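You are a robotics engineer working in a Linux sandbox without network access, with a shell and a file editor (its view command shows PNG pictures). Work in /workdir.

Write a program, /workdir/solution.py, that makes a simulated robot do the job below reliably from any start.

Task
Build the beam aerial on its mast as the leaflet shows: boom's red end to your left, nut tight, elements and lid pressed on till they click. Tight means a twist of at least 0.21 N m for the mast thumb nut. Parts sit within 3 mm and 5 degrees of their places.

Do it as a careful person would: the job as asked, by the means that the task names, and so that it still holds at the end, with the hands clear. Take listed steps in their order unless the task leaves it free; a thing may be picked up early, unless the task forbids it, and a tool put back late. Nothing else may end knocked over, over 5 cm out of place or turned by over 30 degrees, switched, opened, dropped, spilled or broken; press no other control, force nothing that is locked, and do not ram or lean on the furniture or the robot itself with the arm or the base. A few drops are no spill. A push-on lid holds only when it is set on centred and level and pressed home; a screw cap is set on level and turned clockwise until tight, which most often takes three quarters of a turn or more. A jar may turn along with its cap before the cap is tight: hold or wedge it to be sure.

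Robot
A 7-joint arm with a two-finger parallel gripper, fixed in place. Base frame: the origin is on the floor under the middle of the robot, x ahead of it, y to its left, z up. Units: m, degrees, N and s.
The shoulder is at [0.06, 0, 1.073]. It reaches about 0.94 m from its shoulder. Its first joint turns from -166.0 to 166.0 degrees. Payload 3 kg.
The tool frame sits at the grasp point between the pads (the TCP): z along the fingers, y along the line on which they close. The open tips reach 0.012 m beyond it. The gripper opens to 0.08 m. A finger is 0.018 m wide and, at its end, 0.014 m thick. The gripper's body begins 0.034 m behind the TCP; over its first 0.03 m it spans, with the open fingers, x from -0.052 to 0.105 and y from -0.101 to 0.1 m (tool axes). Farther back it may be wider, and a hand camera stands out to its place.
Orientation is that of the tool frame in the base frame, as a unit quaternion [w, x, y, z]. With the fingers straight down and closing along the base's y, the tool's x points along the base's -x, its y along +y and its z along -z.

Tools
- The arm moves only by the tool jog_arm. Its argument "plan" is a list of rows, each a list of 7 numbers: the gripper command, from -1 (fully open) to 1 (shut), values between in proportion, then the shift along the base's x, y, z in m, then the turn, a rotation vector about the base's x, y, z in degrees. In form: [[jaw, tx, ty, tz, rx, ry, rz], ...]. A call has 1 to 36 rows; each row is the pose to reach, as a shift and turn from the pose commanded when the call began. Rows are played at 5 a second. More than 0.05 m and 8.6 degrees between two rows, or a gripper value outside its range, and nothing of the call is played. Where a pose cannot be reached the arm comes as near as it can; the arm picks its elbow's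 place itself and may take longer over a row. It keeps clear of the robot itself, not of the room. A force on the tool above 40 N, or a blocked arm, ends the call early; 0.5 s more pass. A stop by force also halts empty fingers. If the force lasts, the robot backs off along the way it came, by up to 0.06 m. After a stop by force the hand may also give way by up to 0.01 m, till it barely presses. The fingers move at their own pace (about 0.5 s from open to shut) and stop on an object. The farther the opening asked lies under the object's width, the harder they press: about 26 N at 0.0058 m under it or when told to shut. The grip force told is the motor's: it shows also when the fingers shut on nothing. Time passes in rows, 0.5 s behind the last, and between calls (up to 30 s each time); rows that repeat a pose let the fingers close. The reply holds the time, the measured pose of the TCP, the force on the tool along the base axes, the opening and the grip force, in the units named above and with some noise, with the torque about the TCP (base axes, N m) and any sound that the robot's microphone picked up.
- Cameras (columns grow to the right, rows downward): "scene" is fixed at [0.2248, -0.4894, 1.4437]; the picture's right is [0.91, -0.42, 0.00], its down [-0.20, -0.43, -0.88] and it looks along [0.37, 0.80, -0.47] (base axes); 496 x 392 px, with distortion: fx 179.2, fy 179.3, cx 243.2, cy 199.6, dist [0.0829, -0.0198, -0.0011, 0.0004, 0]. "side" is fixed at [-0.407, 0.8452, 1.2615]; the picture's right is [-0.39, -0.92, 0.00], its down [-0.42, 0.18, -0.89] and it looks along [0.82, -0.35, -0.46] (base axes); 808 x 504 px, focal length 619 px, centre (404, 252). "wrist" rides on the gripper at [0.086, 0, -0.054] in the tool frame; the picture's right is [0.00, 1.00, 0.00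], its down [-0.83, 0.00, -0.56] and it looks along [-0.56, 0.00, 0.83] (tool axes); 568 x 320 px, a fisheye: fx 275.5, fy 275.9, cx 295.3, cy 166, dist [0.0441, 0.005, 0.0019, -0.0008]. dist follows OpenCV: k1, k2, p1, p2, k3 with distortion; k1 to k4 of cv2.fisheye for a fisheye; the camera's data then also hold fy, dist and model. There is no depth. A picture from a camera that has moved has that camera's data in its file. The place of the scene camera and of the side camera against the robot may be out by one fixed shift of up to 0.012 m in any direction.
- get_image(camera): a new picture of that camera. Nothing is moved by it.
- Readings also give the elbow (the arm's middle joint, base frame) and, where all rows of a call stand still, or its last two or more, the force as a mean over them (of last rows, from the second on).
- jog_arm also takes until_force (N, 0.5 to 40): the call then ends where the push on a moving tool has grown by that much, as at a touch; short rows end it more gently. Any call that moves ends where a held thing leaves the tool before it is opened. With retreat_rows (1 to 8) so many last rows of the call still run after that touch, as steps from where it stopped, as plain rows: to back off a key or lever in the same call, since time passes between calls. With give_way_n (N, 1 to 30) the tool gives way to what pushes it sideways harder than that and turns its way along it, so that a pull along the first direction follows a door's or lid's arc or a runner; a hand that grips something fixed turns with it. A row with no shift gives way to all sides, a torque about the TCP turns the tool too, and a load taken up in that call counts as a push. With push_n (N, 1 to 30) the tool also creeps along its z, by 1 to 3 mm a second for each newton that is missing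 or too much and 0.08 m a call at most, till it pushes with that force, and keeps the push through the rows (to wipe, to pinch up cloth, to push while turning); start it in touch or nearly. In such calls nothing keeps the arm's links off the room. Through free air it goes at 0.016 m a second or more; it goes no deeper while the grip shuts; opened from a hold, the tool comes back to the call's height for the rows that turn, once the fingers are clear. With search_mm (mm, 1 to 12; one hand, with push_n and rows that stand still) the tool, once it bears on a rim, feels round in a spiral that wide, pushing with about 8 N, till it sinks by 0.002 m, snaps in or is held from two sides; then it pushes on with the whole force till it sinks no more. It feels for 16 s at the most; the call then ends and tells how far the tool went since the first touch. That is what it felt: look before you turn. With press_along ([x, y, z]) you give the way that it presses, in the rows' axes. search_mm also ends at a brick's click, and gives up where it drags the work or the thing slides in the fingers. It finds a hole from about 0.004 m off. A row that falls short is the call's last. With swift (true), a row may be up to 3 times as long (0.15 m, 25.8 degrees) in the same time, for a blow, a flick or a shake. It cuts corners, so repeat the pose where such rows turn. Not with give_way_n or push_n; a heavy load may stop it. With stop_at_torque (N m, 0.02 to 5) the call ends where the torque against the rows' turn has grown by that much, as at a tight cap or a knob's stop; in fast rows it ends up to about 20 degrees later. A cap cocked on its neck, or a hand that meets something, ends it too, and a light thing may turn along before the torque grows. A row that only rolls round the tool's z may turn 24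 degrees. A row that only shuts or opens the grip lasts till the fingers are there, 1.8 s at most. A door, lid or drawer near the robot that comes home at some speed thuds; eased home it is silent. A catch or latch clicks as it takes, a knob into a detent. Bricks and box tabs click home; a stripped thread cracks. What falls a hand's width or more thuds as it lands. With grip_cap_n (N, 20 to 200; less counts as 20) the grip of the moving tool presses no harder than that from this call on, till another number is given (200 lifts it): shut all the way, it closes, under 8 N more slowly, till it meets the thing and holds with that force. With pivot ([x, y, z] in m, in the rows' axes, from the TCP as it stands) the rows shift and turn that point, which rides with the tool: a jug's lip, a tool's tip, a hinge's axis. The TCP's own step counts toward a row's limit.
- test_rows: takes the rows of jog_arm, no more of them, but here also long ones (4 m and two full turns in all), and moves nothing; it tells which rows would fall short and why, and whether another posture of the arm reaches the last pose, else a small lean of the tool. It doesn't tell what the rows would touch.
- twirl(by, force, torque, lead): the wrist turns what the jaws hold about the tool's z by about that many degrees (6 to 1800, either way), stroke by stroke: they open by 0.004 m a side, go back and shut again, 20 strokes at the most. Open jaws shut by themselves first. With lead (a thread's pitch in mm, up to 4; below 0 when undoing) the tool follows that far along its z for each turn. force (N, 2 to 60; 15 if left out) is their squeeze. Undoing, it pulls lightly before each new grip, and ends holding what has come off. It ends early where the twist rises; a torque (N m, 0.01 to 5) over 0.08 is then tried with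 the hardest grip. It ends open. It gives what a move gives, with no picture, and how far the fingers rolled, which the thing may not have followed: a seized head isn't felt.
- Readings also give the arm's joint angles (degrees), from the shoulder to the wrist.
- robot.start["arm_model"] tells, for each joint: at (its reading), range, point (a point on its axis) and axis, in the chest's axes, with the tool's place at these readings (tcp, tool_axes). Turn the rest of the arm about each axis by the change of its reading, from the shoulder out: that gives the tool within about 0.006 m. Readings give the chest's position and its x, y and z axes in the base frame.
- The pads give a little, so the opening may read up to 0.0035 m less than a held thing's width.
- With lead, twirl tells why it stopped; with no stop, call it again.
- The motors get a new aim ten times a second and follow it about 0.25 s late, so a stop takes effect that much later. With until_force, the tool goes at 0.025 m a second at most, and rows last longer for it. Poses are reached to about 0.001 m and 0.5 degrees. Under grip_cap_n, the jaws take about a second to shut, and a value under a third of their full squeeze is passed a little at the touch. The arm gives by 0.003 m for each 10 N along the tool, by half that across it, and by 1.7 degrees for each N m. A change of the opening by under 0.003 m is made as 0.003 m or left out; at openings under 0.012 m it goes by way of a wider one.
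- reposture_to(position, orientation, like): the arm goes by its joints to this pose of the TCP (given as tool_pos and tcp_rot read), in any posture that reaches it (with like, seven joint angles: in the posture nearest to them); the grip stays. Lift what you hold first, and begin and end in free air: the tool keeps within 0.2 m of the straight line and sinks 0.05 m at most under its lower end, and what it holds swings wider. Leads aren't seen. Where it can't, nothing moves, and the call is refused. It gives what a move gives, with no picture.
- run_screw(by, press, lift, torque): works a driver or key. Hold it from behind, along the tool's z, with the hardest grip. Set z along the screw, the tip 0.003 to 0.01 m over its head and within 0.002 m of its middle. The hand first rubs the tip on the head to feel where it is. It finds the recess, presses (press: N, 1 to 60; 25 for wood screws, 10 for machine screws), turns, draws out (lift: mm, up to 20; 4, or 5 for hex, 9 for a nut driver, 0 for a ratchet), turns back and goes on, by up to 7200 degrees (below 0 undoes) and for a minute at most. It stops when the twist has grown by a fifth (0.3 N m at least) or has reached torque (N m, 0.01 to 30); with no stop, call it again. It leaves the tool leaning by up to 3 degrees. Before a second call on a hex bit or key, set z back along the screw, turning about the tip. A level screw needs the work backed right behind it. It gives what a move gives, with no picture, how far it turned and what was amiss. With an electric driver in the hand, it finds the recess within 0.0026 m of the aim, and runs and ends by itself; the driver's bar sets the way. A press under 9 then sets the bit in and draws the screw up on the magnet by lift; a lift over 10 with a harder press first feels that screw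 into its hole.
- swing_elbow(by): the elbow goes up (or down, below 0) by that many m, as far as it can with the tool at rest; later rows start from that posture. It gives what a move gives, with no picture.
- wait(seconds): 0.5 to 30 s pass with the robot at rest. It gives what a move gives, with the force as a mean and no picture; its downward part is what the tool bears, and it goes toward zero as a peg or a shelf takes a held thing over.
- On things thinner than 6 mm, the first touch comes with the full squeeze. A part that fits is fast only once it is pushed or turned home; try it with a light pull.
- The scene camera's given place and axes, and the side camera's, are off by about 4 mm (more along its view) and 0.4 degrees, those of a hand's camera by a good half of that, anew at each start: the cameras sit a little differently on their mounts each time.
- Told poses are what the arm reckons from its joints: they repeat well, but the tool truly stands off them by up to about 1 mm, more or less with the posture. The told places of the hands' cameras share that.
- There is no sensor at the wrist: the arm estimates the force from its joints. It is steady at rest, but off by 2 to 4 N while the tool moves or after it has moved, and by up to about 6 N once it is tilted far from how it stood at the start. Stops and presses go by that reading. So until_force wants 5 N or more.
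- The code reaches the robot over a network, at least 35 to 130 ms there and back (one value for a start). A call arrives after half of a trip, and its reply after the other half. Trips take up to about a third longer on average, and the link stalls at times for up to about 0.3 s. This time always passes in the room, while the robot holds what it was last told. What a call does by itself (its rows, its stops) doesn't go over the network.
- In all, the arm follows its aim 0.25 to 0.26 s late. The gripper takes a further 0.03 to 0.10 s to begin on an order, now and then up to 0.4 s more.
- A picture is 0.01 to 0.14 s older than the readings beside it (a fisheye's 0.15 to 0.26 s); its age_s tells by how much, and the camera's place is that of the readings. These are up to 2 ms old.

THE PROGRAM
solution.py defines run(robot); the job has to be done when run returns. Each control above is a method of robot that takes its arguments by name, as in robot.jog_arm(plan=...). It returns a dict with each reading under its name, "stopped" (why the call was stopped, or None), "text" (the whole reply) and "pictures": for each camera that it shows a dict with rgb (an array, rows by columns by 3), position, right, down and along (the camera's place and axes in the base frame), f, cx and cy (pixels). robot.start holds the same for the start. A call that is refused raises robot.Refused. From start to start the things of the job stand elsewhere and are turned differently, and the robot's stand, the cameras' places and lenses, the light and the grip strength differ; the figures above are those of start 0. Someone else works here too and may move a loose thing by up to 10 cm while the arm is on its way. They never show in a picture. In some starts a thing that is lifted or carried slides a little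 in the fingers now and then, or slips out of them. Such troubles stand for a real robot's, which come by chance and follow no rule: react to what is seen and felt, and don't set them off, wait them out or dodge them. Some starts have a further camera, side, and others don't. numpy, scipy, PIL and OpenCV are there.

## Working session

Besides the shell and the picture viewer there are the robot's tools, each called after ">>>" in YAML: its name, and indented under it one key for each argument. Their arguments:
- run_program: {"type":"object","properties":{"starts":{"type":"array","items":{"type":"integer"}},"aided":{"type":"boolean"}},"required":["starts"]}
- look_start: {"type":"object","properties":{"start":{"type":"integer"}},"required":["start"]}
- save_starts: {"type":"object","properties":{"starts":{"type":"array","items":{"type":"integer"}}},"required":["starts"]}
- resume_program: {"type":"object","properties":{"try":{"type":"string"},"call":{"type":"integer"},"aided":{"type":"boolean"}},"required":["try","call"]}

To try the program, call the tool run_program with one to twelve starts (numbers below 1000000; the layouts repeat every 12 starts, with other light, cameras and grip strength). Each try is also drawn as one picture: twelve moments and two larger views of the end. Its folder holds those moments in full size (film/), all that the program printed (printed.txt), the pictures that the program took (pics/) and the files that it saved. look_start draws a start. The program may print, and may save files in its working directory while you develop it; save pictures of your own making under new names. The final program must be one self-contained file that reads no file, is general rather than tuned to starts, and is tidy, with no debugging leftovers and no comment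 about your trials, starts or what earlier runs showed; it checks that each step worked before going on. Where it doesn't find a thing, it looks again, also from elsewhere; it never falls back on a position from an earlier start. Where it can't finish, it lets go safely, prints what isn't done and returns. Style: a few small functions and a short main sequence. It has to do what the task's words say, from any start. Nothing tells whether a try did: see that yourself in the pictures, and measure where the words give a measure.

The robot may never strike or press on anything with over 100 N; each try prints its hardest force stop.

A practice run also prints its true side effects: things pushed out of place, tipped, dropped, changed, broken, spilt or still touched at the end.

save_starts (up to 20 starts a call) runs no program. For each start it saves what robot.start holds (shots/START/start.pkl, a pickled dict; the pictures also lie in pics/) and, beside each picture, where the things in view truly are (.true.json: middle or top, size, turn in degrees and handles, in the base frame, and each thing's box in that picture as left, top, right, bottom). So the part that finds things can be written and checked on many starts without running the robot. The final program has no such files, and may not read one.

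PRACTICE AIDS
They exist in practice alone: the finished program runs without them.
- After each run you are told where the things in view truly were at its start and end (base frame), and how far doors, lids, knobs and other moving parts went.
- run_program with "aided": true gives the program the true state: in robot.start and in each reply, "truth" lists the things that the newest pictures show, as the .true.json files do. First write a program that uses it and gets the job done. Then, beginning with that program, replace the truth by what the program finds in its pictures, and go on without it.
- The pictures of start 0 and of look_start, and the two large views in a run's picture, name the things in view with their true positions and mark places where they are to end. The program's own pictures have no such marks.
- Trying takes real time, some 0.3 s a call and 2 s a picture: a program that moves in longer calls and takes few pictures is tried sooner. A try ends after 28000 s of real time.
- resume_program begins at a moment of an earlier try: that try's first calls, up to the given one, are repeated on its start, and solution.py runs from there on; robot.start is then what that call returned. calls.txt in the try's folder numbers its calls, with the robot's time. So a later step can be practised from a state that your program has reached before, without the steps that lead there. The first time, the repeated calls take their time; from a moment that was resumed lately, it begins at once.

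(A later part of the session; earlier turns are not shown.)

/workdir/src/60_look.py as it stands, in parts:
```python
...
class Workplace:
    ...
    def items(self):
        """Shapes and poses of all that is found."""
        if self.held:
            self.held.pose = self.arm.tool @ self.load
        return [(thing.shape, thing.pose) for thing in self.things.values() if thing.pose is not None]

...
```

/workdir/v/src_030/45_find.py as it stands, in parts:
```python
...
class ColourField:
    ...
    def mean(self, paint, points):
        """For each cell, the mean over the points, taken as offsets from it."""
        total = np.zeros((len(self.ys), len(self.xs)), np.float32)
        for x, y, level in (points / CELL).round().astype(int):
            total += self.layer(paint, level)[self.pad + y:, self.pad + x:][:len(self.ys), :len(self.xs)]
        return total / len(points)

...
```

```bash
cd /workdir && export OMP_NUM_THREADS=1 OPENBLAS_NUM_THREADS=1; cat > /tmp/ex.py <<'E'
import glob,cv2,numpy as np,re
seen={}
for d in sorted(glob.glob('/workdir/runs/0[123]*_start*')):
    s=int(d.split('start')[-1]); fs=sorted(glob.glob(d+'/pics/*wrist.png'))
    if s in seen or len(fs)<9 or not fs[1].split('/')[-1].startswith('00') or d.split('/')[-1][:3]<'015': continue
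    im=cv2.imread(fs[1]); st=cv2.imread(fs[0])
    m=np.median(im[90:200,150:430].reshape(-1,3),0)[::-1]
    seen[s]=(m,(im[40:230,130:450].max(2)>=254).mean(),np.median(st[60:200,150:430].reshape(-1,3),0)[::-1],d.split('/')[-1])
L=sorted(seen.items(),key=lambda t:t[1][0][1])
print(len(L),[int(v[0][1]) for s,v in L])
for s,v in L[:4]+L[-7:]: print(v[3],v[0],round(v[1],2),v[2])
E
python3 /tmp/ex.py
```

```text
76 [69, 71, 72, 73, 78, 78, 84, 91, 92, 111, 113, 116, 123, 127, 129, 129, 130, 130, 131, 132, 132, 133, 133, 133, 133, 134, 136, 136, 137, 137, 139, 139, 139, 140, 141, 141, 141, 142, 143, 144, 145, 145, 146, 146, 146, 146, 146, 147, 148, 150, 150, 150, 151, 154, 154, 154, 155, 156, 157, 157, 159, 159, 160, 160, 163, 164, 164, 164, 169, 169, 173, 178, 181, 195, 197, 255]
023_start39 [75. 69. 55.] 0.0 [113. 111. 102.]
027_start61 [76. 71. 54.] 0.0 [ 74.  99. 107.]
026_start57 [85. 72. 50.] 0.0 [174. 160. 127.]
030_start8807 [77. 73. 58.] 0.0 [119. 114. 101.]
027_start69 [185. 169. 137.] 0.03 [ 99. 132. 142.]
024_start52 [181. 173. 138.] 0.04 [ 90. 129. 153.]
024_start50 [181. 178. 141.] 0.05 [70. 62. 44.]
030_start2113 [187. 181. 151.] 0.05 [176. 170. 143.]
027_start71 [201. 195. 168.] 0.03 [105.  94.  75.]
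017_start23 [212. 197. 155.] 0.19 [132. 168. 163.]
030_start13265 [255. 255. 217.] 0.86 [254. 254. 210.]
```

>>> save_starts:
  starts: [200,201,202,203,204,205,206,207,208,209,210,211,212,213,214,215,216,217,218,219]

```text
shots/200: start.pkl, pics/000_scene.true.json, pics/000_wrist.true.json, pics/000_side.true.json
shots/201: start.pkl, pics/000_scene.true.json, pics/000_wrist.true.json, pics/000_side.true.json
shots/202: start.pkl, pics/000_scene.true.json, pics/000_wrist.true.json, pics/000_side.true.json
shots/203: start.pkl, pics/000_scene.true.json, pics/000_wrist.true.json, pics/000_side.true.json
shots/204: start.pkl, pics/000_scene.true.json, pics/000_wrist.true.json, pics/000_side.true.json
shots/205: start.pkl, pics/000_scene.true.json, pics/000_wrist.true.json, pics/000_side.true.json
shots/206: start.pkl, pics/000_scene.true.json, pics/000_wrist.true.json, pics/000_side.true.json
shots/207: start.pkl, pics/000_scene.true.json, pics/000_wrist.true.json, pics/000_side.true.json
shots/208: start.pkl, pics/000_scene.true.json, pics/000_wrist.true.json, pics/000_side.true.json
shots/209: start.pkl, pics/000_scene.true.json, pics/000_wrist.true.json, pics/000_side.true.json
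shots/210: start.pkl, pics/000_scene.true.json, pics/000_wrist.true.json, pics/000_side.true.json
shots/211: start.pkl, pics/000_scene.true.json, pics/000_wrist.true.json, pics/000_side.true.json
shots/212: start.pkl, pics/000_scene.true.json, pics/000_wrist.true.json, pics/000_side.true.json
shots/213: start.pkl, pics/000_scene.true.json, pics/000_wrist.true.json, pics/000_side.true.json
shots/214: start.pkl, pics/000_scene.true.json, pics/000_wrist.true.json, pics/000_side.true.json
shots/215: start.pkl, pics/000_scene.true.json, pics/000_wrist.true.json, pics/000_side.true.json
shots/216: start.pkl, pics/000_scene.true.json, pics/000_wrist.true.json, pics/000_side.true.json
shots/217: start.pkl, pics/000_scene.true.json, pics/000_wrist.true.json, pics/000_side.true.json
shots/218: start.pkl, pics/000_scene.true.json, pics/000_wrist.true.json, pics/000_side.true.json
shots/219: start.pkl, pics/000_scene.true.json, pics/000_wrist.true.json, pics/000_side.true.json
```

>>> save_starts:
  starts: [220,221,222,223,224,225,226,227,228,229,230,231,232,233,234,235,236,237,238,239]

```text
shots/220: start.pkl, pics/000_scene.true.json, pics/000_wrist.true.json, pics/000_side.true.json
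shots/221: start.pkl, pics/000_scene.true.json, pics/000_wrist.true.json, pics/000_side.true.json
shots/222: start.pkl, pics/000_scene.true.json, pics/000_wrist.true.json, pics/000_side.true.json
shots/223: start.pkl, pics/000_scene.true.json, pics/000_wrist.true.json, pics/000_side.true.json
shots/224: start.pkl, pics/000_scene.true.json, pics/000_wrist.true.json, pics/000_side.true.json
shots/225: start.pkl, pics/000_scene.true.json, pics/000_wrist.true.json, pics/000_side.true.json
shots/226: start.pkl, pics/000_scene.true.json, pics/000_wrist.true.json, pics/000_side.true.json
shots/227: start.pkl, pics/000_scene.true.json, pics/000_wrist.true.json, pics/000_side.true.json
shots/228: start.pkl, pics/000_scene.true.json, pics/000_wrist.true.json, pics/000_side.true.json
shots/229: start.pkl, pics/000_scene.true.json, pics/000_wrist.true.json, pics/000_side.true.json
shots/230: start.pkl, pics/000_scene.true.json, pics/000_wrist.true.json, pics/000_side.true.json
shots/231: start.pkl, pics/000_scene.true.json, pics/000_wrist.true.json, pics/000_side.true.json
shots/232: start.pkl, pics/000_scene.true.json, pics/000_wrist.true.json, pics/000_side.true.json
shots/233: start.pkl, pics/000_scene.true.json, pics/000_wrist.true.json, pics/000_side.true.json
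shots/234: start.pkl, pics/000_scene.true.json, pics/000_wrist.true.json, pics/000_side.true.json
shots/235: start.pkl, pics/000_scene.true.json, pics/000_wrist.true.json, pics/000_side.true.json
shots/236: start.pkl, pics/000_scene.true.json, pics/000_wrist.true.json, pics/000_side.true.json
shots/237: start.pkl, pics/000_scene.true.json, pics/000_wrist.true.json, pics/000_side.true.json
shots/238: start.pkl, pics/000_scene.true.json, pics/000_wrist.true.json, pics/000_side.true.json
shots/239: start.pkl, pics/000_scene.true.json, pics/000_wrist.true.json, pics/000_side.true.json
```

>>> save_starts:
  starts: [240,241,242,243,244,245,246,247,248,249,250,251,252,253,254,255,256,257,258,259]

```text
shots/240: start.pkl, pics/000_scene.true.json, pics/000_wrist.true.json, pics/000_side.true.json
shots/241: start.pkl, pics/000_scene.true.json, pics/000_wrist.true.json, pics/000_side.true.json
shots/242: start.pkl, pics/000_scene.true.json, pics/000_wrist.true.json, pics/000_side.true.json
shots/243: start.pkl, pics/000_scene.true.json, pics/000_wrist.true.json, pics/000_side.true.json
shots/244: start.pkl, pics/000_scene.true.json, pics/000_wrist.true.json, pics/000_side.true.json
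shots/245: start.pkl, pics/000_scene.true.json, pics/000_wrist.true.json, pics/000_side.true.json
shots/246: start.pkl, pics/000_scene.true.json, pics/000_wrist.true.json, pics/000_side.true.json
shots/247: start.pkl, pics/000_scene.true.json, pics/000_wrist.true.json, pics/000_side.true.json
shots/248: start.pkl, pics/000_scene.true.json, pics/000_wrist.true.json, pics/000_side.true.json
shots/249: start.pkl, pics/000_scene.true.json, pics/000_wrist.true.json, pics/000_side.true.json
shots/250: start.pkl, pics/000_scene.true.json, pics/000_wrist.true.json, pics/000_side.true.json
shots/251: start.pkl, pics/000_scene.true.json, pics/000_wrist.true.json, pics/000_side.true.json
shots/252: start.pkl, pics/000_scene.true.json, pics/000_wrist.true.json, pics/000_side.true.json
shots/253: start.pkl, pics/000_scene.true.json, pics/000_wrist.true.json, pics/000_side.true.json
shots/254: start.pkl, pics/000_scene.true.json, pics/000_wrist.true.json, pics/000_side.true.json
shots/255: start.pkl, pics/000_scene.true.json, pics/000_wrist.true.json, pics/000_side.true.json
shots/256: start.pkl, pics/000_scene.true.json, pics/000_wrist.true.json, pics/000_side.true.json
shots/257: start.pkl, pics/000_scene.true.json, pics/000_wrist.true.json, pics/000_side.true.json
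shots/258: start.pkl, pics/000_scene.true.json, pics/000_wrist.true.json, pics/000_side.true.json
shots/259: start.pkl, pics/000_scene.true.json, pics/000_wrist.true.json, pics/000_side.true.json
```

>>> save_starts:
  starts: [260,261,262,263,264,265,266,267,268,269,270,271,272,273,274,275,276,277,278,279]

```text
shots/260: start.pkl, pics/000_scene.true.json, pics/000_wrist.true.json, pics/000_side.true.json
shots/261: start.pkl, pics/000_scene.true.json, pics/000_wrist.true.json, pics/000_side.true.json
shots/262: start.pkl, pics/000_scene.true.json, pics/000_wrist.true.json, pics/000_side.true.json
shots/263: start.pkl, pics/000_scene.true.json, pics/000_wrist.true.json, pics/000_side.true.json
shots/264: start.pkl, pics/000_scene.true.json, pics/000_wrist.true.json, pics/000_side.true.json
shots/265: start.pkl, pics/000_scene.true.json, pics/000_wrist.true.json, pics/000_side.true.json
shots/266: start.pkl, pics/000_scene.true.json, pics/000_wrist.true.json, pics/000_side.true.json
shots/267: start.pkl, pics/000_scene.true.json, pics/000_wrist.true.json, pics/000_side.true.json
shots/268: start.pkl, pics/000_scene.true.json, pics/000_wrist.true.json, pics/000_side.true.json
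shots/269: start.pkl, pics/000_scene.true.json, pics/000_wrist.true.json, pics/000_side.true.json
shots/270: start.pkl, pics/000_scene.true.json, pics/000_wrist.true.json, pics/000_side.true.json
shots/271: start.pkl, pics/000_scene.true.json, pics/000_wrist.true.json, pics/000_side.true.json
shots/272: start.pkl, pics/000_scene.true.json, pics/000_wrist.true.json, pics/000_side.true.json
shots/273: start.pkl, pics/000_scene.true.json, pics/000_wrist.true.json, pics/000_side.true.json
shots/274: start.pkl, pics/000_scene.true.json, pics/000_wrist.true.json, pics/000_side.true.json
shots/275: start.pkl, pics/000_scene.true.json, pics/000_wrist.true.json, pics/000_side.true.json
shots/276: start.pkl, pics/000_scene.true.json, pics/000_wrist.true.json, pics/000_side.true.json
shots/277: start.pkl, pics/000_scene.true.json, pics/000_wrist.true.json, pics/000_side.true.json
shots/278: start.pkl, pics/000_scene.true.json, pics/000_wrist.true.json, pics/000_side.true.json
shots/279: start.pkl, pics/000_scene.true.json, pics/000_wrist.true.json, pics/000_side.true.json
```

>>> save_starts:
  starts: [280,281,282,283,284,285,286,287,288,289,290,291,292,293,294,295,296,297,298,299]

```text
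shots/280: start.pkl, pics/000_scene.true.json, pics/000_wrist.true.json, pics/000_side.true.json
shots/281: start.pkl, pics/000_scene.true.json, pics/000_wrist.true.json, pics/000_side.true.json
shots/282: start.pkl, pics/000_scene.true.json, pics/000_wrist.true.json, pics/000_side.true.json
shots/283: start.pkl, pics/000_scene.true.json, pics/000_wrist.true.json, pics/000_side.true.json
shots/284: start.pkl, pics/000_scene.true.json, pics/000_wrist.true.json, pics/000_side.true.json
shots/285: start.pkl, pics/000_scene.true.json, pics/000_wrist.true.json, pics/000_side.true.json
shots/286: start.pkl, pics/000_scene.true.json, pics/000_wrist.true.json, pics/000_side.true.json
shots/287: start.pkl, pics/000_scene.true.json, pics/000_wrist.true.json, pics/000_side.true.json
shots/288: start.pkl, pics/000_scene.true.json, pics/000_wrist.true.json, pics/000_side.true.json
shots/289: start.pkl, pics/000_scene.true.json, pics/000_wrist.true.json, pics/000_side.true.json
shots/290: start.pkl, pics/000_scene.true.json, pics/000_wrist.true.json, pics/000_side.true.json
shots/291: start.pkl, pics/000_scene.true.json, pics/000_wrist.true.json, pics/000_side.true.json
shots/292: start.pkl, pics/000_scene.true.json, pics/000_wrist.true.json, pics/000_side.true.json
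shots/293: start.pkl, pics/000_scene.true.json, pics/000_wrist.true.json, pics/000_side.true.json
shots/294: start.pkl, pics/000_scene.true.json, pics/000_wrist.true.json, pics/000_side.true.json
shots/295: start.pkl, pics/000_scene.true.json, pics/000_wrist.true.json, pics/000_side.true.json
shots/296: start.pkl, pics/000_scene.true.json, pics/000_wrist.true.json, pics/000_side.true.json
shots/297: start.pkl, pics/000_scene.true.json, pics/000_wrist.true.json, pics/000_side.true.json
shots/298: start.pkl, pics/000_scene.true.json, pics/000_wrist.true.json, pics/000_side.true.json
shots/299: start.pkl, pics/000_scene.true.json, pics/000_wrist.true.json, pics/000_side.true.json
```

>>> save_starts:
  starts: [300,301,302,303,304,305,306,307,308,309,310,311,312,313,314,315,316,317,318,319]

```text
shots/300: start.pkl, pics/000_scene.true.json, pics/000_wrist.true.json, pics/000_side.true.json
shots/301: start.pkl, pics/000_scene.true.json, pics/000_wrist.true.json, pics/000_side.true.json
shots/302: start.pkl, pics/000_scene.true.json, pics/000_wrist.true.json, pics/000_side.true.json
shots/303: start.pkl, pics/000_scene.true.json, pics/000_wrist.true.json, pics/000_side.true.json
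shots/304: start.pkl, pics/000_scene.true.json, pics/000_wrist.true.json, pics/000_side.true.json
shots/305: start.pkl, pics/000_scene.true.json, pics/000_wrist.true.json, pics/000_side.true.json
shots/306: start.pkl, pics/000_scene.true.json, pics/000_wrist.true.json, pics/000_side.true.json
shots/307: start.pkl, pics/000_scene.true.json, pics/000_wrist.true.json, pics/000_side.true.json
shots/308: start.pkl, pics/000_scene.true.json, pics/000_wrist.true.json, pics/000_side.true.json
shots/309: start.pkl, pics/000_scene.true.json, pics/000_wrist.true.json, pics/000_side.true.json
shots/310: start.pkl, pics/000_scene.true.json, pics/000_wrist.true.json, pics/000_side.true.json
shots/311: start.pkl, pics/000_scene.true.json, pics/000_wrist.true.json, pics/000_side.true.json
shots/312: start.pkl, pics/000_scene.true.json, pics/000_wrist.true.json, pics/000_side.true.json
shots/313: start.pkl, pics/000_scene.true.json, pics/000_wrist.true.json, pics/000_side.true.json
shots/314: start.pkl, pics/000_scene.true.json, pics/000_wrist.true.json, pics/000_side.true.json
shots/315: start.pkl, pics/000_scene.true.json, pics/000_wrist.true.json, pics/000_side.true.json
shots/316: start.pkl, pics/000_scene.true.json, pics/000_wrist.true.json, pics/000_side.true.json
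shots/317: start.pkl, pics/000_scene.true.json, pics/000_wrist.true.json, pics/000_side.true.json
shots/318: start.pkl, pics/000_scene.true.json, pics/000_wrist.true.json, pics/000_side.true.json
shots/319: start.pkl, pics/000_scene.true.json, pics/000_wrist.true.json, pics/000_side.true.json
```

```bash
cd /workdir; cat > /tmp/ex2.py <<'E'
import glob,cv2,numpy as np
R=[]
for d in glob.glob('/workdir/shots/*')+['/workdir/runs/030_start13265','/workdir/runs/017_start23','/workdir/runs/027_start71']:
    im={c:cv2.imread(d+f'/pics/000_{c}.png') for c in ('wrist','scene')}
    if im['wrist'] is None: continue
    w=im['wrist'][20:220,100:480]; s=im['scene']
    R.append((round(float((w.max(2)>=253).mean()),2),int(np.percentile(w[...,1],75)),int(np.median(s[...,1])),d.split('/')[-1]))
R.sort(key=lambda r:r[1]); print(len(R)); print(R[:8]); print(R[-16:]); print(sorted(R)[-8:])
E
python3 /tmp/ex2.py
```

```text
155
[(0.0, 69, 102, '219'), (0.0, 74, 121, '312'), (0.0, 82, 98, '254'), (0.0, 85, 113, '259'), (0.0, 87, 95, '21'), (0.0, 87, 91, '28'), (0.0, 90, 113, '226'), (0.0, 96, 127, '7')]
[(0.01, 176, 123, '238'), (0.01, 176, 115, '297'), (0.01, 177, 97, '204'), (0.01, 178, 96, '211'), (0.01, 180, 95, '234'), (0.0, 186, 102, '276'), (0.02, 187, 104, '213'), (0.02, 189, 100, '303'), (0.02, 189, 110, '279'), (0.01, 191, 119, '285'), (0.01, 193, 106, '11'), (0.02, 199, 116, '23'), (0.02, 199, 116, '017_start23'), (0.02, 211, 117, '264'), (0.02, 214, 132, '296'), (0.5, 255, 102, '030_start13265')]
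[(0.02, 189, 110, '279'), (0.02, 199, 116, '017_start23'), (0.02, 199, 116, '23'), (0.02, 211, 117, '264'), (0.02, 214, 132, '296'), (0.04, 170, 88, '212'), (0.09, 151, 123, '027_start71'), (0.5, 255, 102, '030_start13265')]
```

```bash
cd /workdir; ls; wc -l src/*.py solution.py; cmp solution.py v/sol_030.py && echo same
```

```text
__pycache__
build.sh
pics
resume.sh
runs
shots
solution.py
src
start0
v
   215 src/10_geometry.py
   119 src/20_pictures.py
   128 src/30_models.py
   104 src/40_fit.py
   115 src/45_find.py
    99 src/50_arm.py
   164 src/55_plan.py
   139 src/57_moves.py
   168 src/60_look.py
   192 src/70_job.py
    39 src/dev_tail.py
    17 src/dimmodels.py
    54 src/dims2.py
    34 src/exp_base.py
    86 src/fitdims.py
    38 src/geo.py
    55 src/lab.py
    23 src/replay.py
    11 src/sheet.py
     8 src/strip.py
    21 src/x_boomlift.py
    29 src/x_monkey.py
    18 src/x_survey.py
  1430 solution.py
  3306 total
same
```

```bash
cd /workdir; cat src/10_geometry.py src/20_pictures.py src/30_models.py
```

```text
"""Build the beam aerial on its mast: boom, thumb nut, eight elements, dipole lid.

Every thing is a small model of boxes and cylinders. The models are fitted to the
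edges in the hand camera's pictures, and the same models serve to plan grips and
moves that keep clear of everything else.
"""
import collections
import contextlib
import functools
import itertools
from dataclasses import dataclass

import cv2
import numpy as np
from scipy import ndimage
from scipy.spatial import cKDTree
from scipy.spatial.transform import Rotation

MM = 0.001
TABLE = 0.74
UP = np.array([0.0, 0.0, 1.0])


class Trouble(Exception):
    """A step did not go as planned."""


# ---------------------------------------------------------------- poses

def pose(place=(0, 0, 0), axes=np.eye(3)):
    result = np.eye(4)
    result[:3, :3], result[:3, 3] = axes, place
    return result


def shift(x=0.0, y=0.0, z=0.0):
    return pose((x, y, z))


def turn(axis, degrees):
    i, j = {'x': (1, 2), 'y': (2, 0), 'z': (0, 1)}[axis]
    result = np.eye(4)
    result[i, i] = result[j, j] = np.cos(np.radians(degrees))
    result[j, i] = np.sin(np.radians(degrees))
    result[i, j] = -result[j, i]
    return result


def inverse(frame):
    return pose(-frame[:3, 3] @ frame[:3, :3], frame[:3, :3].T)


def apply(frame, points):
    return np.asarray(points) @ frame[:3, :3].T + frame[:3, 3]


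def twist(step):
    """The pose for a shift and a rotation vector (radians)."""
    return pose(step[:3], Rotation.from_rotvec(step[3:]).as_matrix())


def unit(vectors):
    return vectors / (np.linalg.norm(vectors, axis=-1, keepdims=True) + 1e-12)


def wrap(degrees):
    return (degrees + 180) % 360 - 180


def heading(vector):
    return np.degrees(np.arctan2(vector[1], vector[0]))


def gap(a, b):
    """Distance (m) and angle (degrees) between two poses."""
    cosine = (np.trace(a[:3, :3].T @ b[:3, :3]) - 1) / 2
    return np.linalg.norm(a[:3, 3] - b[:3, 3]), np.degrees(np.arccos(np.clip(cosine, -1, 1)))


# ---------------------------------------------------------------- shapes

@dataclass
class Solid:
    """A box, or a cylinder along its own z. Unless drawn, its edges are not looked for."""
    is_round: bool
    frame: np.ndarray
    half: np.ndarray
    paint: str
    drawn: bool = True


def box(x, y, z, paint, frame=np.eye(4), drawn=True):
    """A box from its extents in mm; a single number stands for plus and minus that much."""
    ends = np.array([(-e, e) if np.isscalar(e) else sorted(e) for e in (x, y, z)]) * MM
    return Solid(False, frame @ pose(ends.mean(1)), (ends[:, 1] - ends[:, 0]) / 2, paint, drawn)


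def bar(start, end, radius, paint, drawn=True):
    """A cylinder between two points, in mm."""
    start, end = np.array(start) * MM, np.array(end) * MM
    z = unit(end - start)
    x = unit(np.cross(z, np.eye(3)[np.argmin(abs(z))]))
    half = np.array([radius * MM, radius * MM, np.linalg.norm(end - start) / 2])
    return Solid(True, pose((start + end) / 2, np.array([x, np.cross(z, x), z]).T), half, paint, drawn)


def post(radius, low, high, paint, x=0, y=0, drawn=True):
    return bar((x, y, low), (x, y, high), radius, paint, drawn)


def spread(half, step):
    """Evenly spaced numbers within plus and minus half, ends included."""
    return np.linspace(-half, half, int(np.ceil(2 * half / step)) + 1)


def scattered(points, count):
    """So many of the points, as far apart as they can be."""
    chosen, distances = [0], np.inf
    while len(chosen) < count:
        distances = np.minimum(distances, np.linalg.norm(points - points[chosen[-1]], axis=1))
        chosen.append(distances.argmax())
    return points[chosen]


class Shape:
    def __init__(self, solids, step=2 * MM):
        self.solids, self.step = solids, step
        self.is_round = np.array([s.is_round for s in solids])
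        self.axes = np.array([s.frame[:3, :3] for s in solids])
        self.centres = np.array([s.frame[:3, 3] for s in solids])
        self.half = np.array([s.half for s in solids])
        self.patches = [apply(s.frame, self._skin(s, 2 * step)) for s in solids]
        self.skin = np.vstack(self.patches)
        self.middle, self.extent = (self.skin.min(0) + self.skin.max(0)) / 2, np.ptp(self.skin, axis=0) / 2
        self.radius = np.linalg.norm(self.skin - self.middle, axis=1).max()
        edges = [(apply(s.frame, at), *(v @ s.frame[:3, :3].T for v in vectors), np.full(len(at), i))
                 for i, s in enumerate(solids) if s.drawn for at, *vectors in self._edges(s, step)]
        self.edges = [np.concatenate(column) for column in zip(*edges)]

    @staticmethod
    def _skin(solid, step):
        """Points on the surface."""
        x, y, z = (spread(h, step) for h in solid.half)
        grid = np.stack(np.meshgrid(x, y, z), -1).reshape(-1, 3)
        grid = grid[(abs(grid) > solid.half - 1e-9).any(1)]
        if solid.is_round:
            grid[:, :2] = unit(grid[:, :2]) * abs(grid[:, :2]).max(1, keepdims=True)
        return grid

    @staticmethod
    def _edges(solid, step):
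        """Points on the sharp edges, with the edge's direction and the normals of its two faces."""
        eye = np.eye(3)
        if solid.is_round:
            angles = np.linspace(0, 2 * np.pi, max(8, int(2 * np.pi * solid.half[0] / step)), endpoint=False)
            out = np.stack([np.cos(angles), np.sin(angles), 0 * angles], 1)
            for side in (-1, 1):
                cap = 0 * out + side * eye[2]
                yield out * solid.half[0] + cap * solid.half[2], np.cross(eye[2], out), cap, out
            return
        for k, a, b in itertools.product(range(3), (-1, 1), (-1, 1)):
            along = spread(solid.half[k], step)
            along = (along[1:, None] + along[:-1, None]) / 2 * eye[k]
            first, second = 0 * along + a * eye[k - 1], 0 * along + b * eye[k - 2]
            yield along + (first + second) * solid.half, 0 * along + eye[k], first, second

    def local(self, points):
        return np.matmul(points[None] - self.centres[:, None], self.axes)

    def distance(self, points):
        """Signed distance of each point from the shape."""
        local = self.local(points)
        local[self.is_round, :, 0] = np.hypot(local[self.is_round, :, 0], local[self.is_round, :, 1])
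        local[self.is_round, :, 1] = 0
        over = abs(local) - self.half[:, None]
        return (np.linalg.norm(np.maximum(over, 0), axis=2) + np.minimum(over.max(2), 0)).min(0)

    def nearest(self, points, most=20 * MM):
        """The distance to the nearest of the points, up to so much."""
        return self.distance(points[(abs(points - self.middle) < self.extent + most).all(1)]).min(initial=most)

    def hides(self, eye, points, grow):
        """Whether the shape, grown by that much, stands between the eye and each point."""
        start = self.local(eye[None])
        ray = self.local(points) - start + 1e-12
        half = np.maximum(self.half + grow, 1e-5)[:, None]
        one, other = (-half - start) / ray, (half - start) / ray
        enter, leave = np.minimum(one, other).max(2), np.maximum(one, other).min(2)
        a, b = (ray[..., :2] ** 2).sum(2), (ray[..., :2] * start[..., :2]).sum(2)
        square = b * b - a * ((start[..., :2] ** 2).sum(2) - half[..., 0] ** 2)
        root = np.sqrt(np.maximum(square, 0))
        enter = np.where(self.is_round[:, None], np.maximum(enter, (-b - root) / a), enter)
        leave = np.where(self.is_round[:, None], np.minimum(leave, (-b + root) / a), leave)
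        return (np.maximum(enter, 0) < np.minimum(leave, 1)).any(0)

    def outline(self, eye):
        """The edges seen from the eye: points, directions, outward normals, solids, and whether each is a crease."""
        at, along, first, second, owner = self.edges
        faces = [((eye - at) * normal).sum(1) > 0 for normal in (first, second)]
        rows = [(at, along, first + second, owner, faces[0] & faces[1], faces[0] | faces[1])]
        for i in np.flatnonzero([s.is_round and s.drawn for s in self.solids]):
            radius, _, half = self.half[i]
            seen_from = (eye - self.centres[i]) @ self.axes[i]
            reach = np.hypot(*seen_from[:2])
            z = spread(half, self.step)
            z = (z[1:, None] + z[:-1, None]) / 2 * self.axes[i][:, 2]
            for side in (-1, 1) if reach > radius else ():
                angle = np.arctan2(seen_from[1], seen_from[0]) + side * np.arccos(radius / reach)
                out = self.axes[i] @ (np.cos(angle), np.sin(angle), 0)
                rows.append((self.centres[i] + z + radius * out, 0 * z + self.axes[i][:, 2], 0 * z + out,
                             np.full(len(z), i), np.zeros(len(z), bool), np.ones(len(z), bool)))
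        *columns, facing = (np.concatenate(column) for column in zip(*rows))
        columns = [column[facing] for column in columns]
        free = ~self.hides(eye, columns[0] + 0.1 * MM * columns[2], -0.02 * MM)
        return [column[free] for column in columns]


# ---------------------------------------------------------------- pictures

# Each colour as log(red/green), log(blue/green) and the mean logarithm, then how far each of them may stray.
PAINTS = {'black': (-0.07, 0.0, 3.6, 0.12, 0.15, 0.75), 'metal': (-0.04, -0.01, 5.3, 0.09, 0.1, 0.75),
          'paper': (-0.03, -0.06, 5.2, 0.07, 0.07, 0.7), 'white': (-0.06, -0.04, 5.2, 0.08, 0.09, 0.75),
          'grey': (-0.11, 0.04, 4.8, 0.07, 0.08, 0.6), 'red': (0.9, -0.1, 4.3, 0.42, 0.25, 1.3),
          'orange': (0.49, -0.68, 4.3, 0.18, 0.35, 1.3), 'yellow': (0.08, -1.2, 4.5, 0.14, 0.42, 1.3),
          'green': (-0.67, -0.58, 4.1, 0.34, 0.22, 1.3), 'blue': (-0.44, 0.6, 4.4, 0.26, 0.2, 1.3),
          'purple': (0.3, 0.6, 4.4, 0.16, 0.34, 1.3), 'brass': (0.09, -0.62, 4.7, 0.14, 0.27, 1.0),
          'green mat': (-0.41, -0.15, 4.8, 0.13, 0.11, 0.9), 'tan mat': (0.04, -0.21, 4.9, 0.11, 0.1, 0.9),
          'blue mat': (-0.38, 0.27, 4.8, 0.13, 0.13, 0.9)}
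MATS = {'green mat': -0.53, 'tan mat': 0.0, 'blue mat': 0.53}
MAT_WIDTH, BENCH_FRONT = 0.53, -0.31


def likeness(tones, paint):
    """From 0 to 1, how much these tones look like the paint."""
    colour, stray = np.array(PAINTS[paint], np.float32).reshape(2, 3)
    return 1 / (1 + (((tones - colour) / stray) ** 2).sum(-1) ** 3)


class View:
    """One picture with its camera; a hand camera's comes with its mount and with the fingers that stand in it."""

    def __init__(self, picture, mount=np.eye(4), cast=0.0, blockers=()):
        self.told = pose(picture['position'], np.array([picture[k] for k in ('right', 'down', 'along')]).T)
        self.frame, self.blockers, self.likes = self.told @ mount, blockers, {}
        self.focal = np.array([picture['f'], picture.get('fy', picture['f'])])
        self.centre = np.array([picture['cx'], picture['cy']])
        self.is_fisheye = picture.get('model') == 'fisheye'
        self.bend = np.array(picture.get('dist', (0, 0)))[:4 if self.is_fisheye else 2]
        self.rgb = picture['rgb'].astype(np.float32)
        logs = np.log(cv2.GaussianBlur(self.rgb, (0, 0), 0.7) + 8)
        self.tones = np.dstack([logs[..., 0] - logs[..., 1], logs[..., 2] - logs[..., 1], logs.mean(2)]) - np.float32(cast)
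        pixels = np.dstack(np.meshgrid(*map(np.arange, self.rgb.shape[1::-1])))
        self.open = self.inside(pixels, 2).astype(np.float32) * (1 - self.cover(blockers, 15))

    @property
    def eye(self):
        return self.frame[:3, 3]

    def edges(self):
        """For each of eight slants, how clear an edge runs that way at each pixel."""
        dx, dy = (cv2.Sobel(self.rgb, -1, *order) / (self.rgb.mean(2, keepdims=True) + 40) for order in ((1, 0), (0, 1)))
        steps = (np.linalg.norm(dy * np.cos(a) - dx * np.sin(a), axis=2) for a in np.arange(8) * np.pi / 8)
        return [cv2.GaussianBlur(np.float32(step - 0.2).clip(0, 1), (0, 0), 1.2) for step in steps]

    def project(self, points):
        local = (points - self.eye) @ self.frame[:3, :3]
        aside = np.linalg.norm(local[..., :2], axis=-1, keepdims=True) + 1e-12
        angle = np.arctan2(aside, local[..., 2:])
        radius = angle if self.is_fisheye else np.tan(np.minimum(angle, 1.1))
        bent = radius * (1 + sum(k * radius ** (2 * i + 2) for i, k in enumerate(self.bend)))
        return local[..., :2] / aside * bent * self.focal + self.centre

    def inside(self, pixels, border=6):
        size = np.array(self.rgb.shape[1::-1])
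        in_circle = np.linalg.norm(pixels - self.centre, axis=-1) < 1.1 * self.focal[0]
        return ((pixels >= border) & (pixels < size - border)).all(-1) & (in_circle | (not self.is_fisheye))

    def like(self, paint):
        if paint not in self.likes:
            self.likes[paint] = likeness(self.tones, paint)
        return self.likes[paint]

    def cover(self, items, margin):
        """1 where these shapes stand in the picture, widened by the margin (pixels); else 0."""
        mask = np.zeros(self.rgb.shape[:2], np.uint8)
        for shape, frame in items:
            for patch in shape.patches:
                cv2.fillConvexPoly(mask, cv2.convexHull(self.project(apply(frame, patch)).round().astype(np.int32)), 1)
        return cv2.dilate(mask, np.ones((2 * margin + 1,) * 2, np.uint8))


def sample(image, pixels):
    """The image's values at a table of pixels (rows by columns by 2)."""
    return cv2.remap(image, pixels.astype(np.float32), None, cv2.INTER_LINEAR, borderMode=cv2.BORDER_REPLICATE)


def grid(xs, ys, z):
    x, y = np.meshgrid(xs, ys)
    return np.stack([x, y, 0 * x + z], -1)


def locate_bench(views):
    """The bench's frame from its three mats: x to the right, y to the back, origin amid the tan mat.

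    Also tells how clearly the worst of the three showed, from 0 to 1.
    """
    cell, count = 0.01, 261
    span = (np.arange(count) - count // 2) * cell
    points = grid(span, span, TABLE)
    maps, weights = 0.0, 1e-3
    for view in views:
        pixels = view.project(points)
        tones = sample(view.tones, pixels)
        weight = view.inside(pixels)[..., None] * view.focal[0] / 200 / ((points - view.eye) ** 2).sum(2, keepdims=True)
        like = np.dstack([np.exp(-((tones[..., :2] - PAINTS[mat][:2]) ** 2).sum(2) / 0.03) for mat in MATS])
        maps, weights = maps + weight * like * (tones[..., 2:] > 4.4), weights + weight
    maps = (maps / weights).astype(np.float32)
    best = (-np.inf,)
    for yaw in range(-180, 180, 2):
        level = grid(span, span, 0)
        turned = sample(maps, apply(turn('z', yaw), level)[..., :2] / cell + count // 2)
        strips = cv2.blur(turned, (round(MAT_WIDTH / cell), 25))

        def strip(mat, x, y):
            return np.roll(strips[..., mat], (-round(y / cell), -round(x / cell)), (0, 1))

        own = [strip(i, x, BENCH_FRONT + 0.125) for i, x in enumerate(MATS.values())]
        beyond = [strip(i, x, BENCH_FRONT - 0.125) for i, x in enumerate(MATS.values())]
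        score = sum(own) + own[1] - sum(beyond)
        spot = np.unravel_index(score.argmax(), score.shape)
        if score[spot] > best[0]:
            best = score[spot], turn('z', yaw) @ shift(*level[spot][:2], TABLE), min(o[spot] for o in own)
    return best[1:]


# ---------------------------------------------------------------- models (mm)

SIDES = (-1, 1)


def legs(length, paint):
    return [box(length, (s * 7.9, s * 12.3), (0, 11.2), paint) for s in SIDES]


def element_shape(paint, length):
    """A saddle that straddles the boom (which runs along x), with its rod and its peg."""
    rod = bar((0, -length / 2, 18.8), (0, length / 2, 18.8), 1.8, 'brass')
    return Shape([box(9.8, 12.3, (11.2, 24.4), paint), *legs(9.8, paint), rod, post(2.2, 3, 11.3, None, drawn=False)])


def dipole_shape():
    bend = [(9 * np.cos(a), 48.7 + 9 * np.sin(a)) for a in np.linspace(0, np.pi, 5)]
    solids = [box(15.8, 18.9, (11.2, 24.9), 'black'), box(13, 16.1, (24.9, 31.4), 'black'), *legs(15.8, 'black')]
    for s in SIDES:
        solids += [post(1.9, 31.4, 33.6, None, y=8 * s), bar((9 * s, -48.7, 18.7), (9 * s, 48.7, 18.7), 1.8, 'brass')]
        solids += [bar((a[0], s * a[1], 18.7), (b[0], s * b[1], 18.7), 1.8, 'brass', drawn=False)
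                   for a, b in zip(bend, bend[1:])]
    return Shape(solids)


def mast_shape():
    walls = [box(16, (s * 8.5, s * 13), (59.3, 71), 'black') for s in SIDES]
    return Shape([post(36, 0, 5.2, 'black'), post(9.8, 5.2, 51, None), box(16, 13, (51, 59.3), 'black'),
                  *walls, post(2.7, 59.3, 85.8, None)])


@functools.cache
def finger_shape(face):
    """In the tool frame, with the pads that many mm from the middle."""
    pads = [box(9, (s * face, s * (face + 14)), (-8, 12), None) for s in SIDES]
    return Shape(pads + [box(10, (s * (face + 3), s * (face + out)), span, None)
                         for s in SIDES for out, span in ((19, (-14, -7)), (26, (-34, -14)))], step=10 * MM)


def fingers(opening):
    return finger_shape(round(opening / 2 / MM, 1))


PALM = Shape([box(24, 102, (-46, -34), None), box(32, 102, (-130, -46), None), box((-52, -29), 17, (-84, -44), None),
              box((0, 70), (-95, 0), (-155, -110), None), post(48, -270, -105, None),
              box(15, 14, 12, None, shift(0.0915, 0, -0.066) @ turn('y', -34)), bar((85, 0, -72), (30, 0, -93), 8, None)],
             step=15 * MM)
HOLES = {'white': -178, 'black': -132, 'red': -86, 'orange': -42, 'yellow': 42, 'green': 88, 'blue': 134, 'purple': 180}
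ROD_LENGTHS = {'white': 124, 'red': 106, 'orange': 103, 'yellow': 100, 'green': 97, 'blue': 94, 'purple': 91}


def boom_shape():
    """x runs from the red end through the hole for the mast's stud."""
    holes = [post(3.3 if x == 0 else 2.6, -0.01, 14.71, None, x=x) for x in (0, *HOLES.values())]
    return Shape([box((-194, 194.3), 7.6, (0, 14.7), 'metal'), box((-203.8, -194), 7.7, (0, 14.7), 'red'), *holes])


def nut_shape():
    return Shape([post(13.6, 3.7, 13.7, 'black'), post(7.8, 0, 3.7, 'black'), post(3.3, -0.01, 13.71, None)])


def lid_shape():
    return Shape([box(15.8, 18.8, (0, 12.6), 'grey'), box(13.7, 16.7, (-0.01, 1), None)])


def leaflet_shape():
    """The sheet leans back on its stand; seen from the front, the strip behind its foot has the colour of paper."""
    return Shape([box(210, (0, 2), (0, 297), None, turn('x', -28)), box(205, (3, 40), (0, 1), 'paper', drawn=False),
                  box(190, (40, 170), (0, 1), None, drawn=False)], step=5 * MM)


def colour_probes(shape, rest, count=18):
    """For each paint: points within the resting shape, which must show it, and points beside it, which must not."""
    rng, probes = np.random.default_rng(0), {}
    for paint in dict.fromkeys(s.paint for s in shape.solids if s.paint):
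        within = np.vstack([apply(s.frame, rng.uniform(-1, 1, (int(1e5 * np.prod(np.sort(s.half)[1:]) ** 0.75), 3))
                                  * np.maximum(s.half * (0.8 if s.is_round else 1) - 2 * MM, 0))
                            for s in shape.solids if s.paint == paint])
        if paint == 'brass':
            within = within[Shape([s for s in shape.solids if s.paint != paint]).distance(within) > 5 * MM]
        within = apply(rest, rng.permutation(within)[:300])
        beside = np.tile(within, (8, 1)) + rng.normal(0, 16 * MM, (8 * len(within), 3)) * (1, 1, 0)
        beside = beside[abs(shape.distance(apply(inverse(rest), beside)) - 7 * MM) < 3 * MM]
        probes[paint] = scattered(within, count), scattered(beside, count)
    return probes


class Thing:
    """A model, the ways it can lie on the table, its seat on its host, and its pose (None while it is not found).

    Tries are the tool's poses with which the hand has gone for it so far.
    It is doubted when it stood high on its seat and would not go in, for it may then be upside down.
    """

    def __init__(self, name, shape, rolls=(), symmetry=180, host=None, seat=(0, 0, 0), sink=0):
        self.name, self.shape, self.symmetry = name, shape, symmetry
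        self.host, self.offset, self.sink = host, pose(np.array(seat) * MM), sink * MM
        turns = [np.eye(4)] + [turn(*roll) for roll in rolls]
        self.rests = [shift(z=-apply(t, shape.skin)[:, 2].min()) @ t for t in turns]
        self.probes = [colour_probes(shape, rest) for rest in self.rests]
        self.pose, self.is_loose = None, host is not None
        self.times_moved, self.tries, self.is_doubted = 0, [], False

    @property
    def seat(self):
        """Where it will be, or is, in the aerial."""
        return self.host.seat @ self.offset if self.is_loose else self.pose

    @property
    def rest(self):
        """The number of the way it lies."""
        return int(np.argmax([rest[2, :3] @ self.pose[2, :3] for rest in self.rests]))


def make_things():
    """All that has a model; the parts stand in the leaflet's order."""
    tumbles = ('y', 90), ('y', 180)
    mast = Thing('mast', mast_shape())
    boom = Thing('boom', boom_shape(), [('x', 90)], 360, mast, (0, 0, 59.7))
    nut = Thing('nut', nut_shape(), tumbles, 0, boom, (0, 0, 15), sink=1)
    models = {paint: (element_shape(paint, length), tumbles) for paint, length in ROD_LENGTHS.items()}
    models['black'] = dipole_shape(), (('y', 90), ('y', 115), ('y', 169))
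    elements = {paint: Thing(paint, *models[paint], 180, boom, (x, 0, 4.3), sink=11) for paint, x in HOLES.items()}
    lid = Thing('lid', lid_shape(), [*tumbles, ('x', 90)], 180, elements['black'], (0, 0, 25.5))
    things = mast, Thing('leaflet', leaflet_shape(), symmetry=360), boom, nut, *elements.values(), lid
    return {thing.name: thing for thing in things}
```

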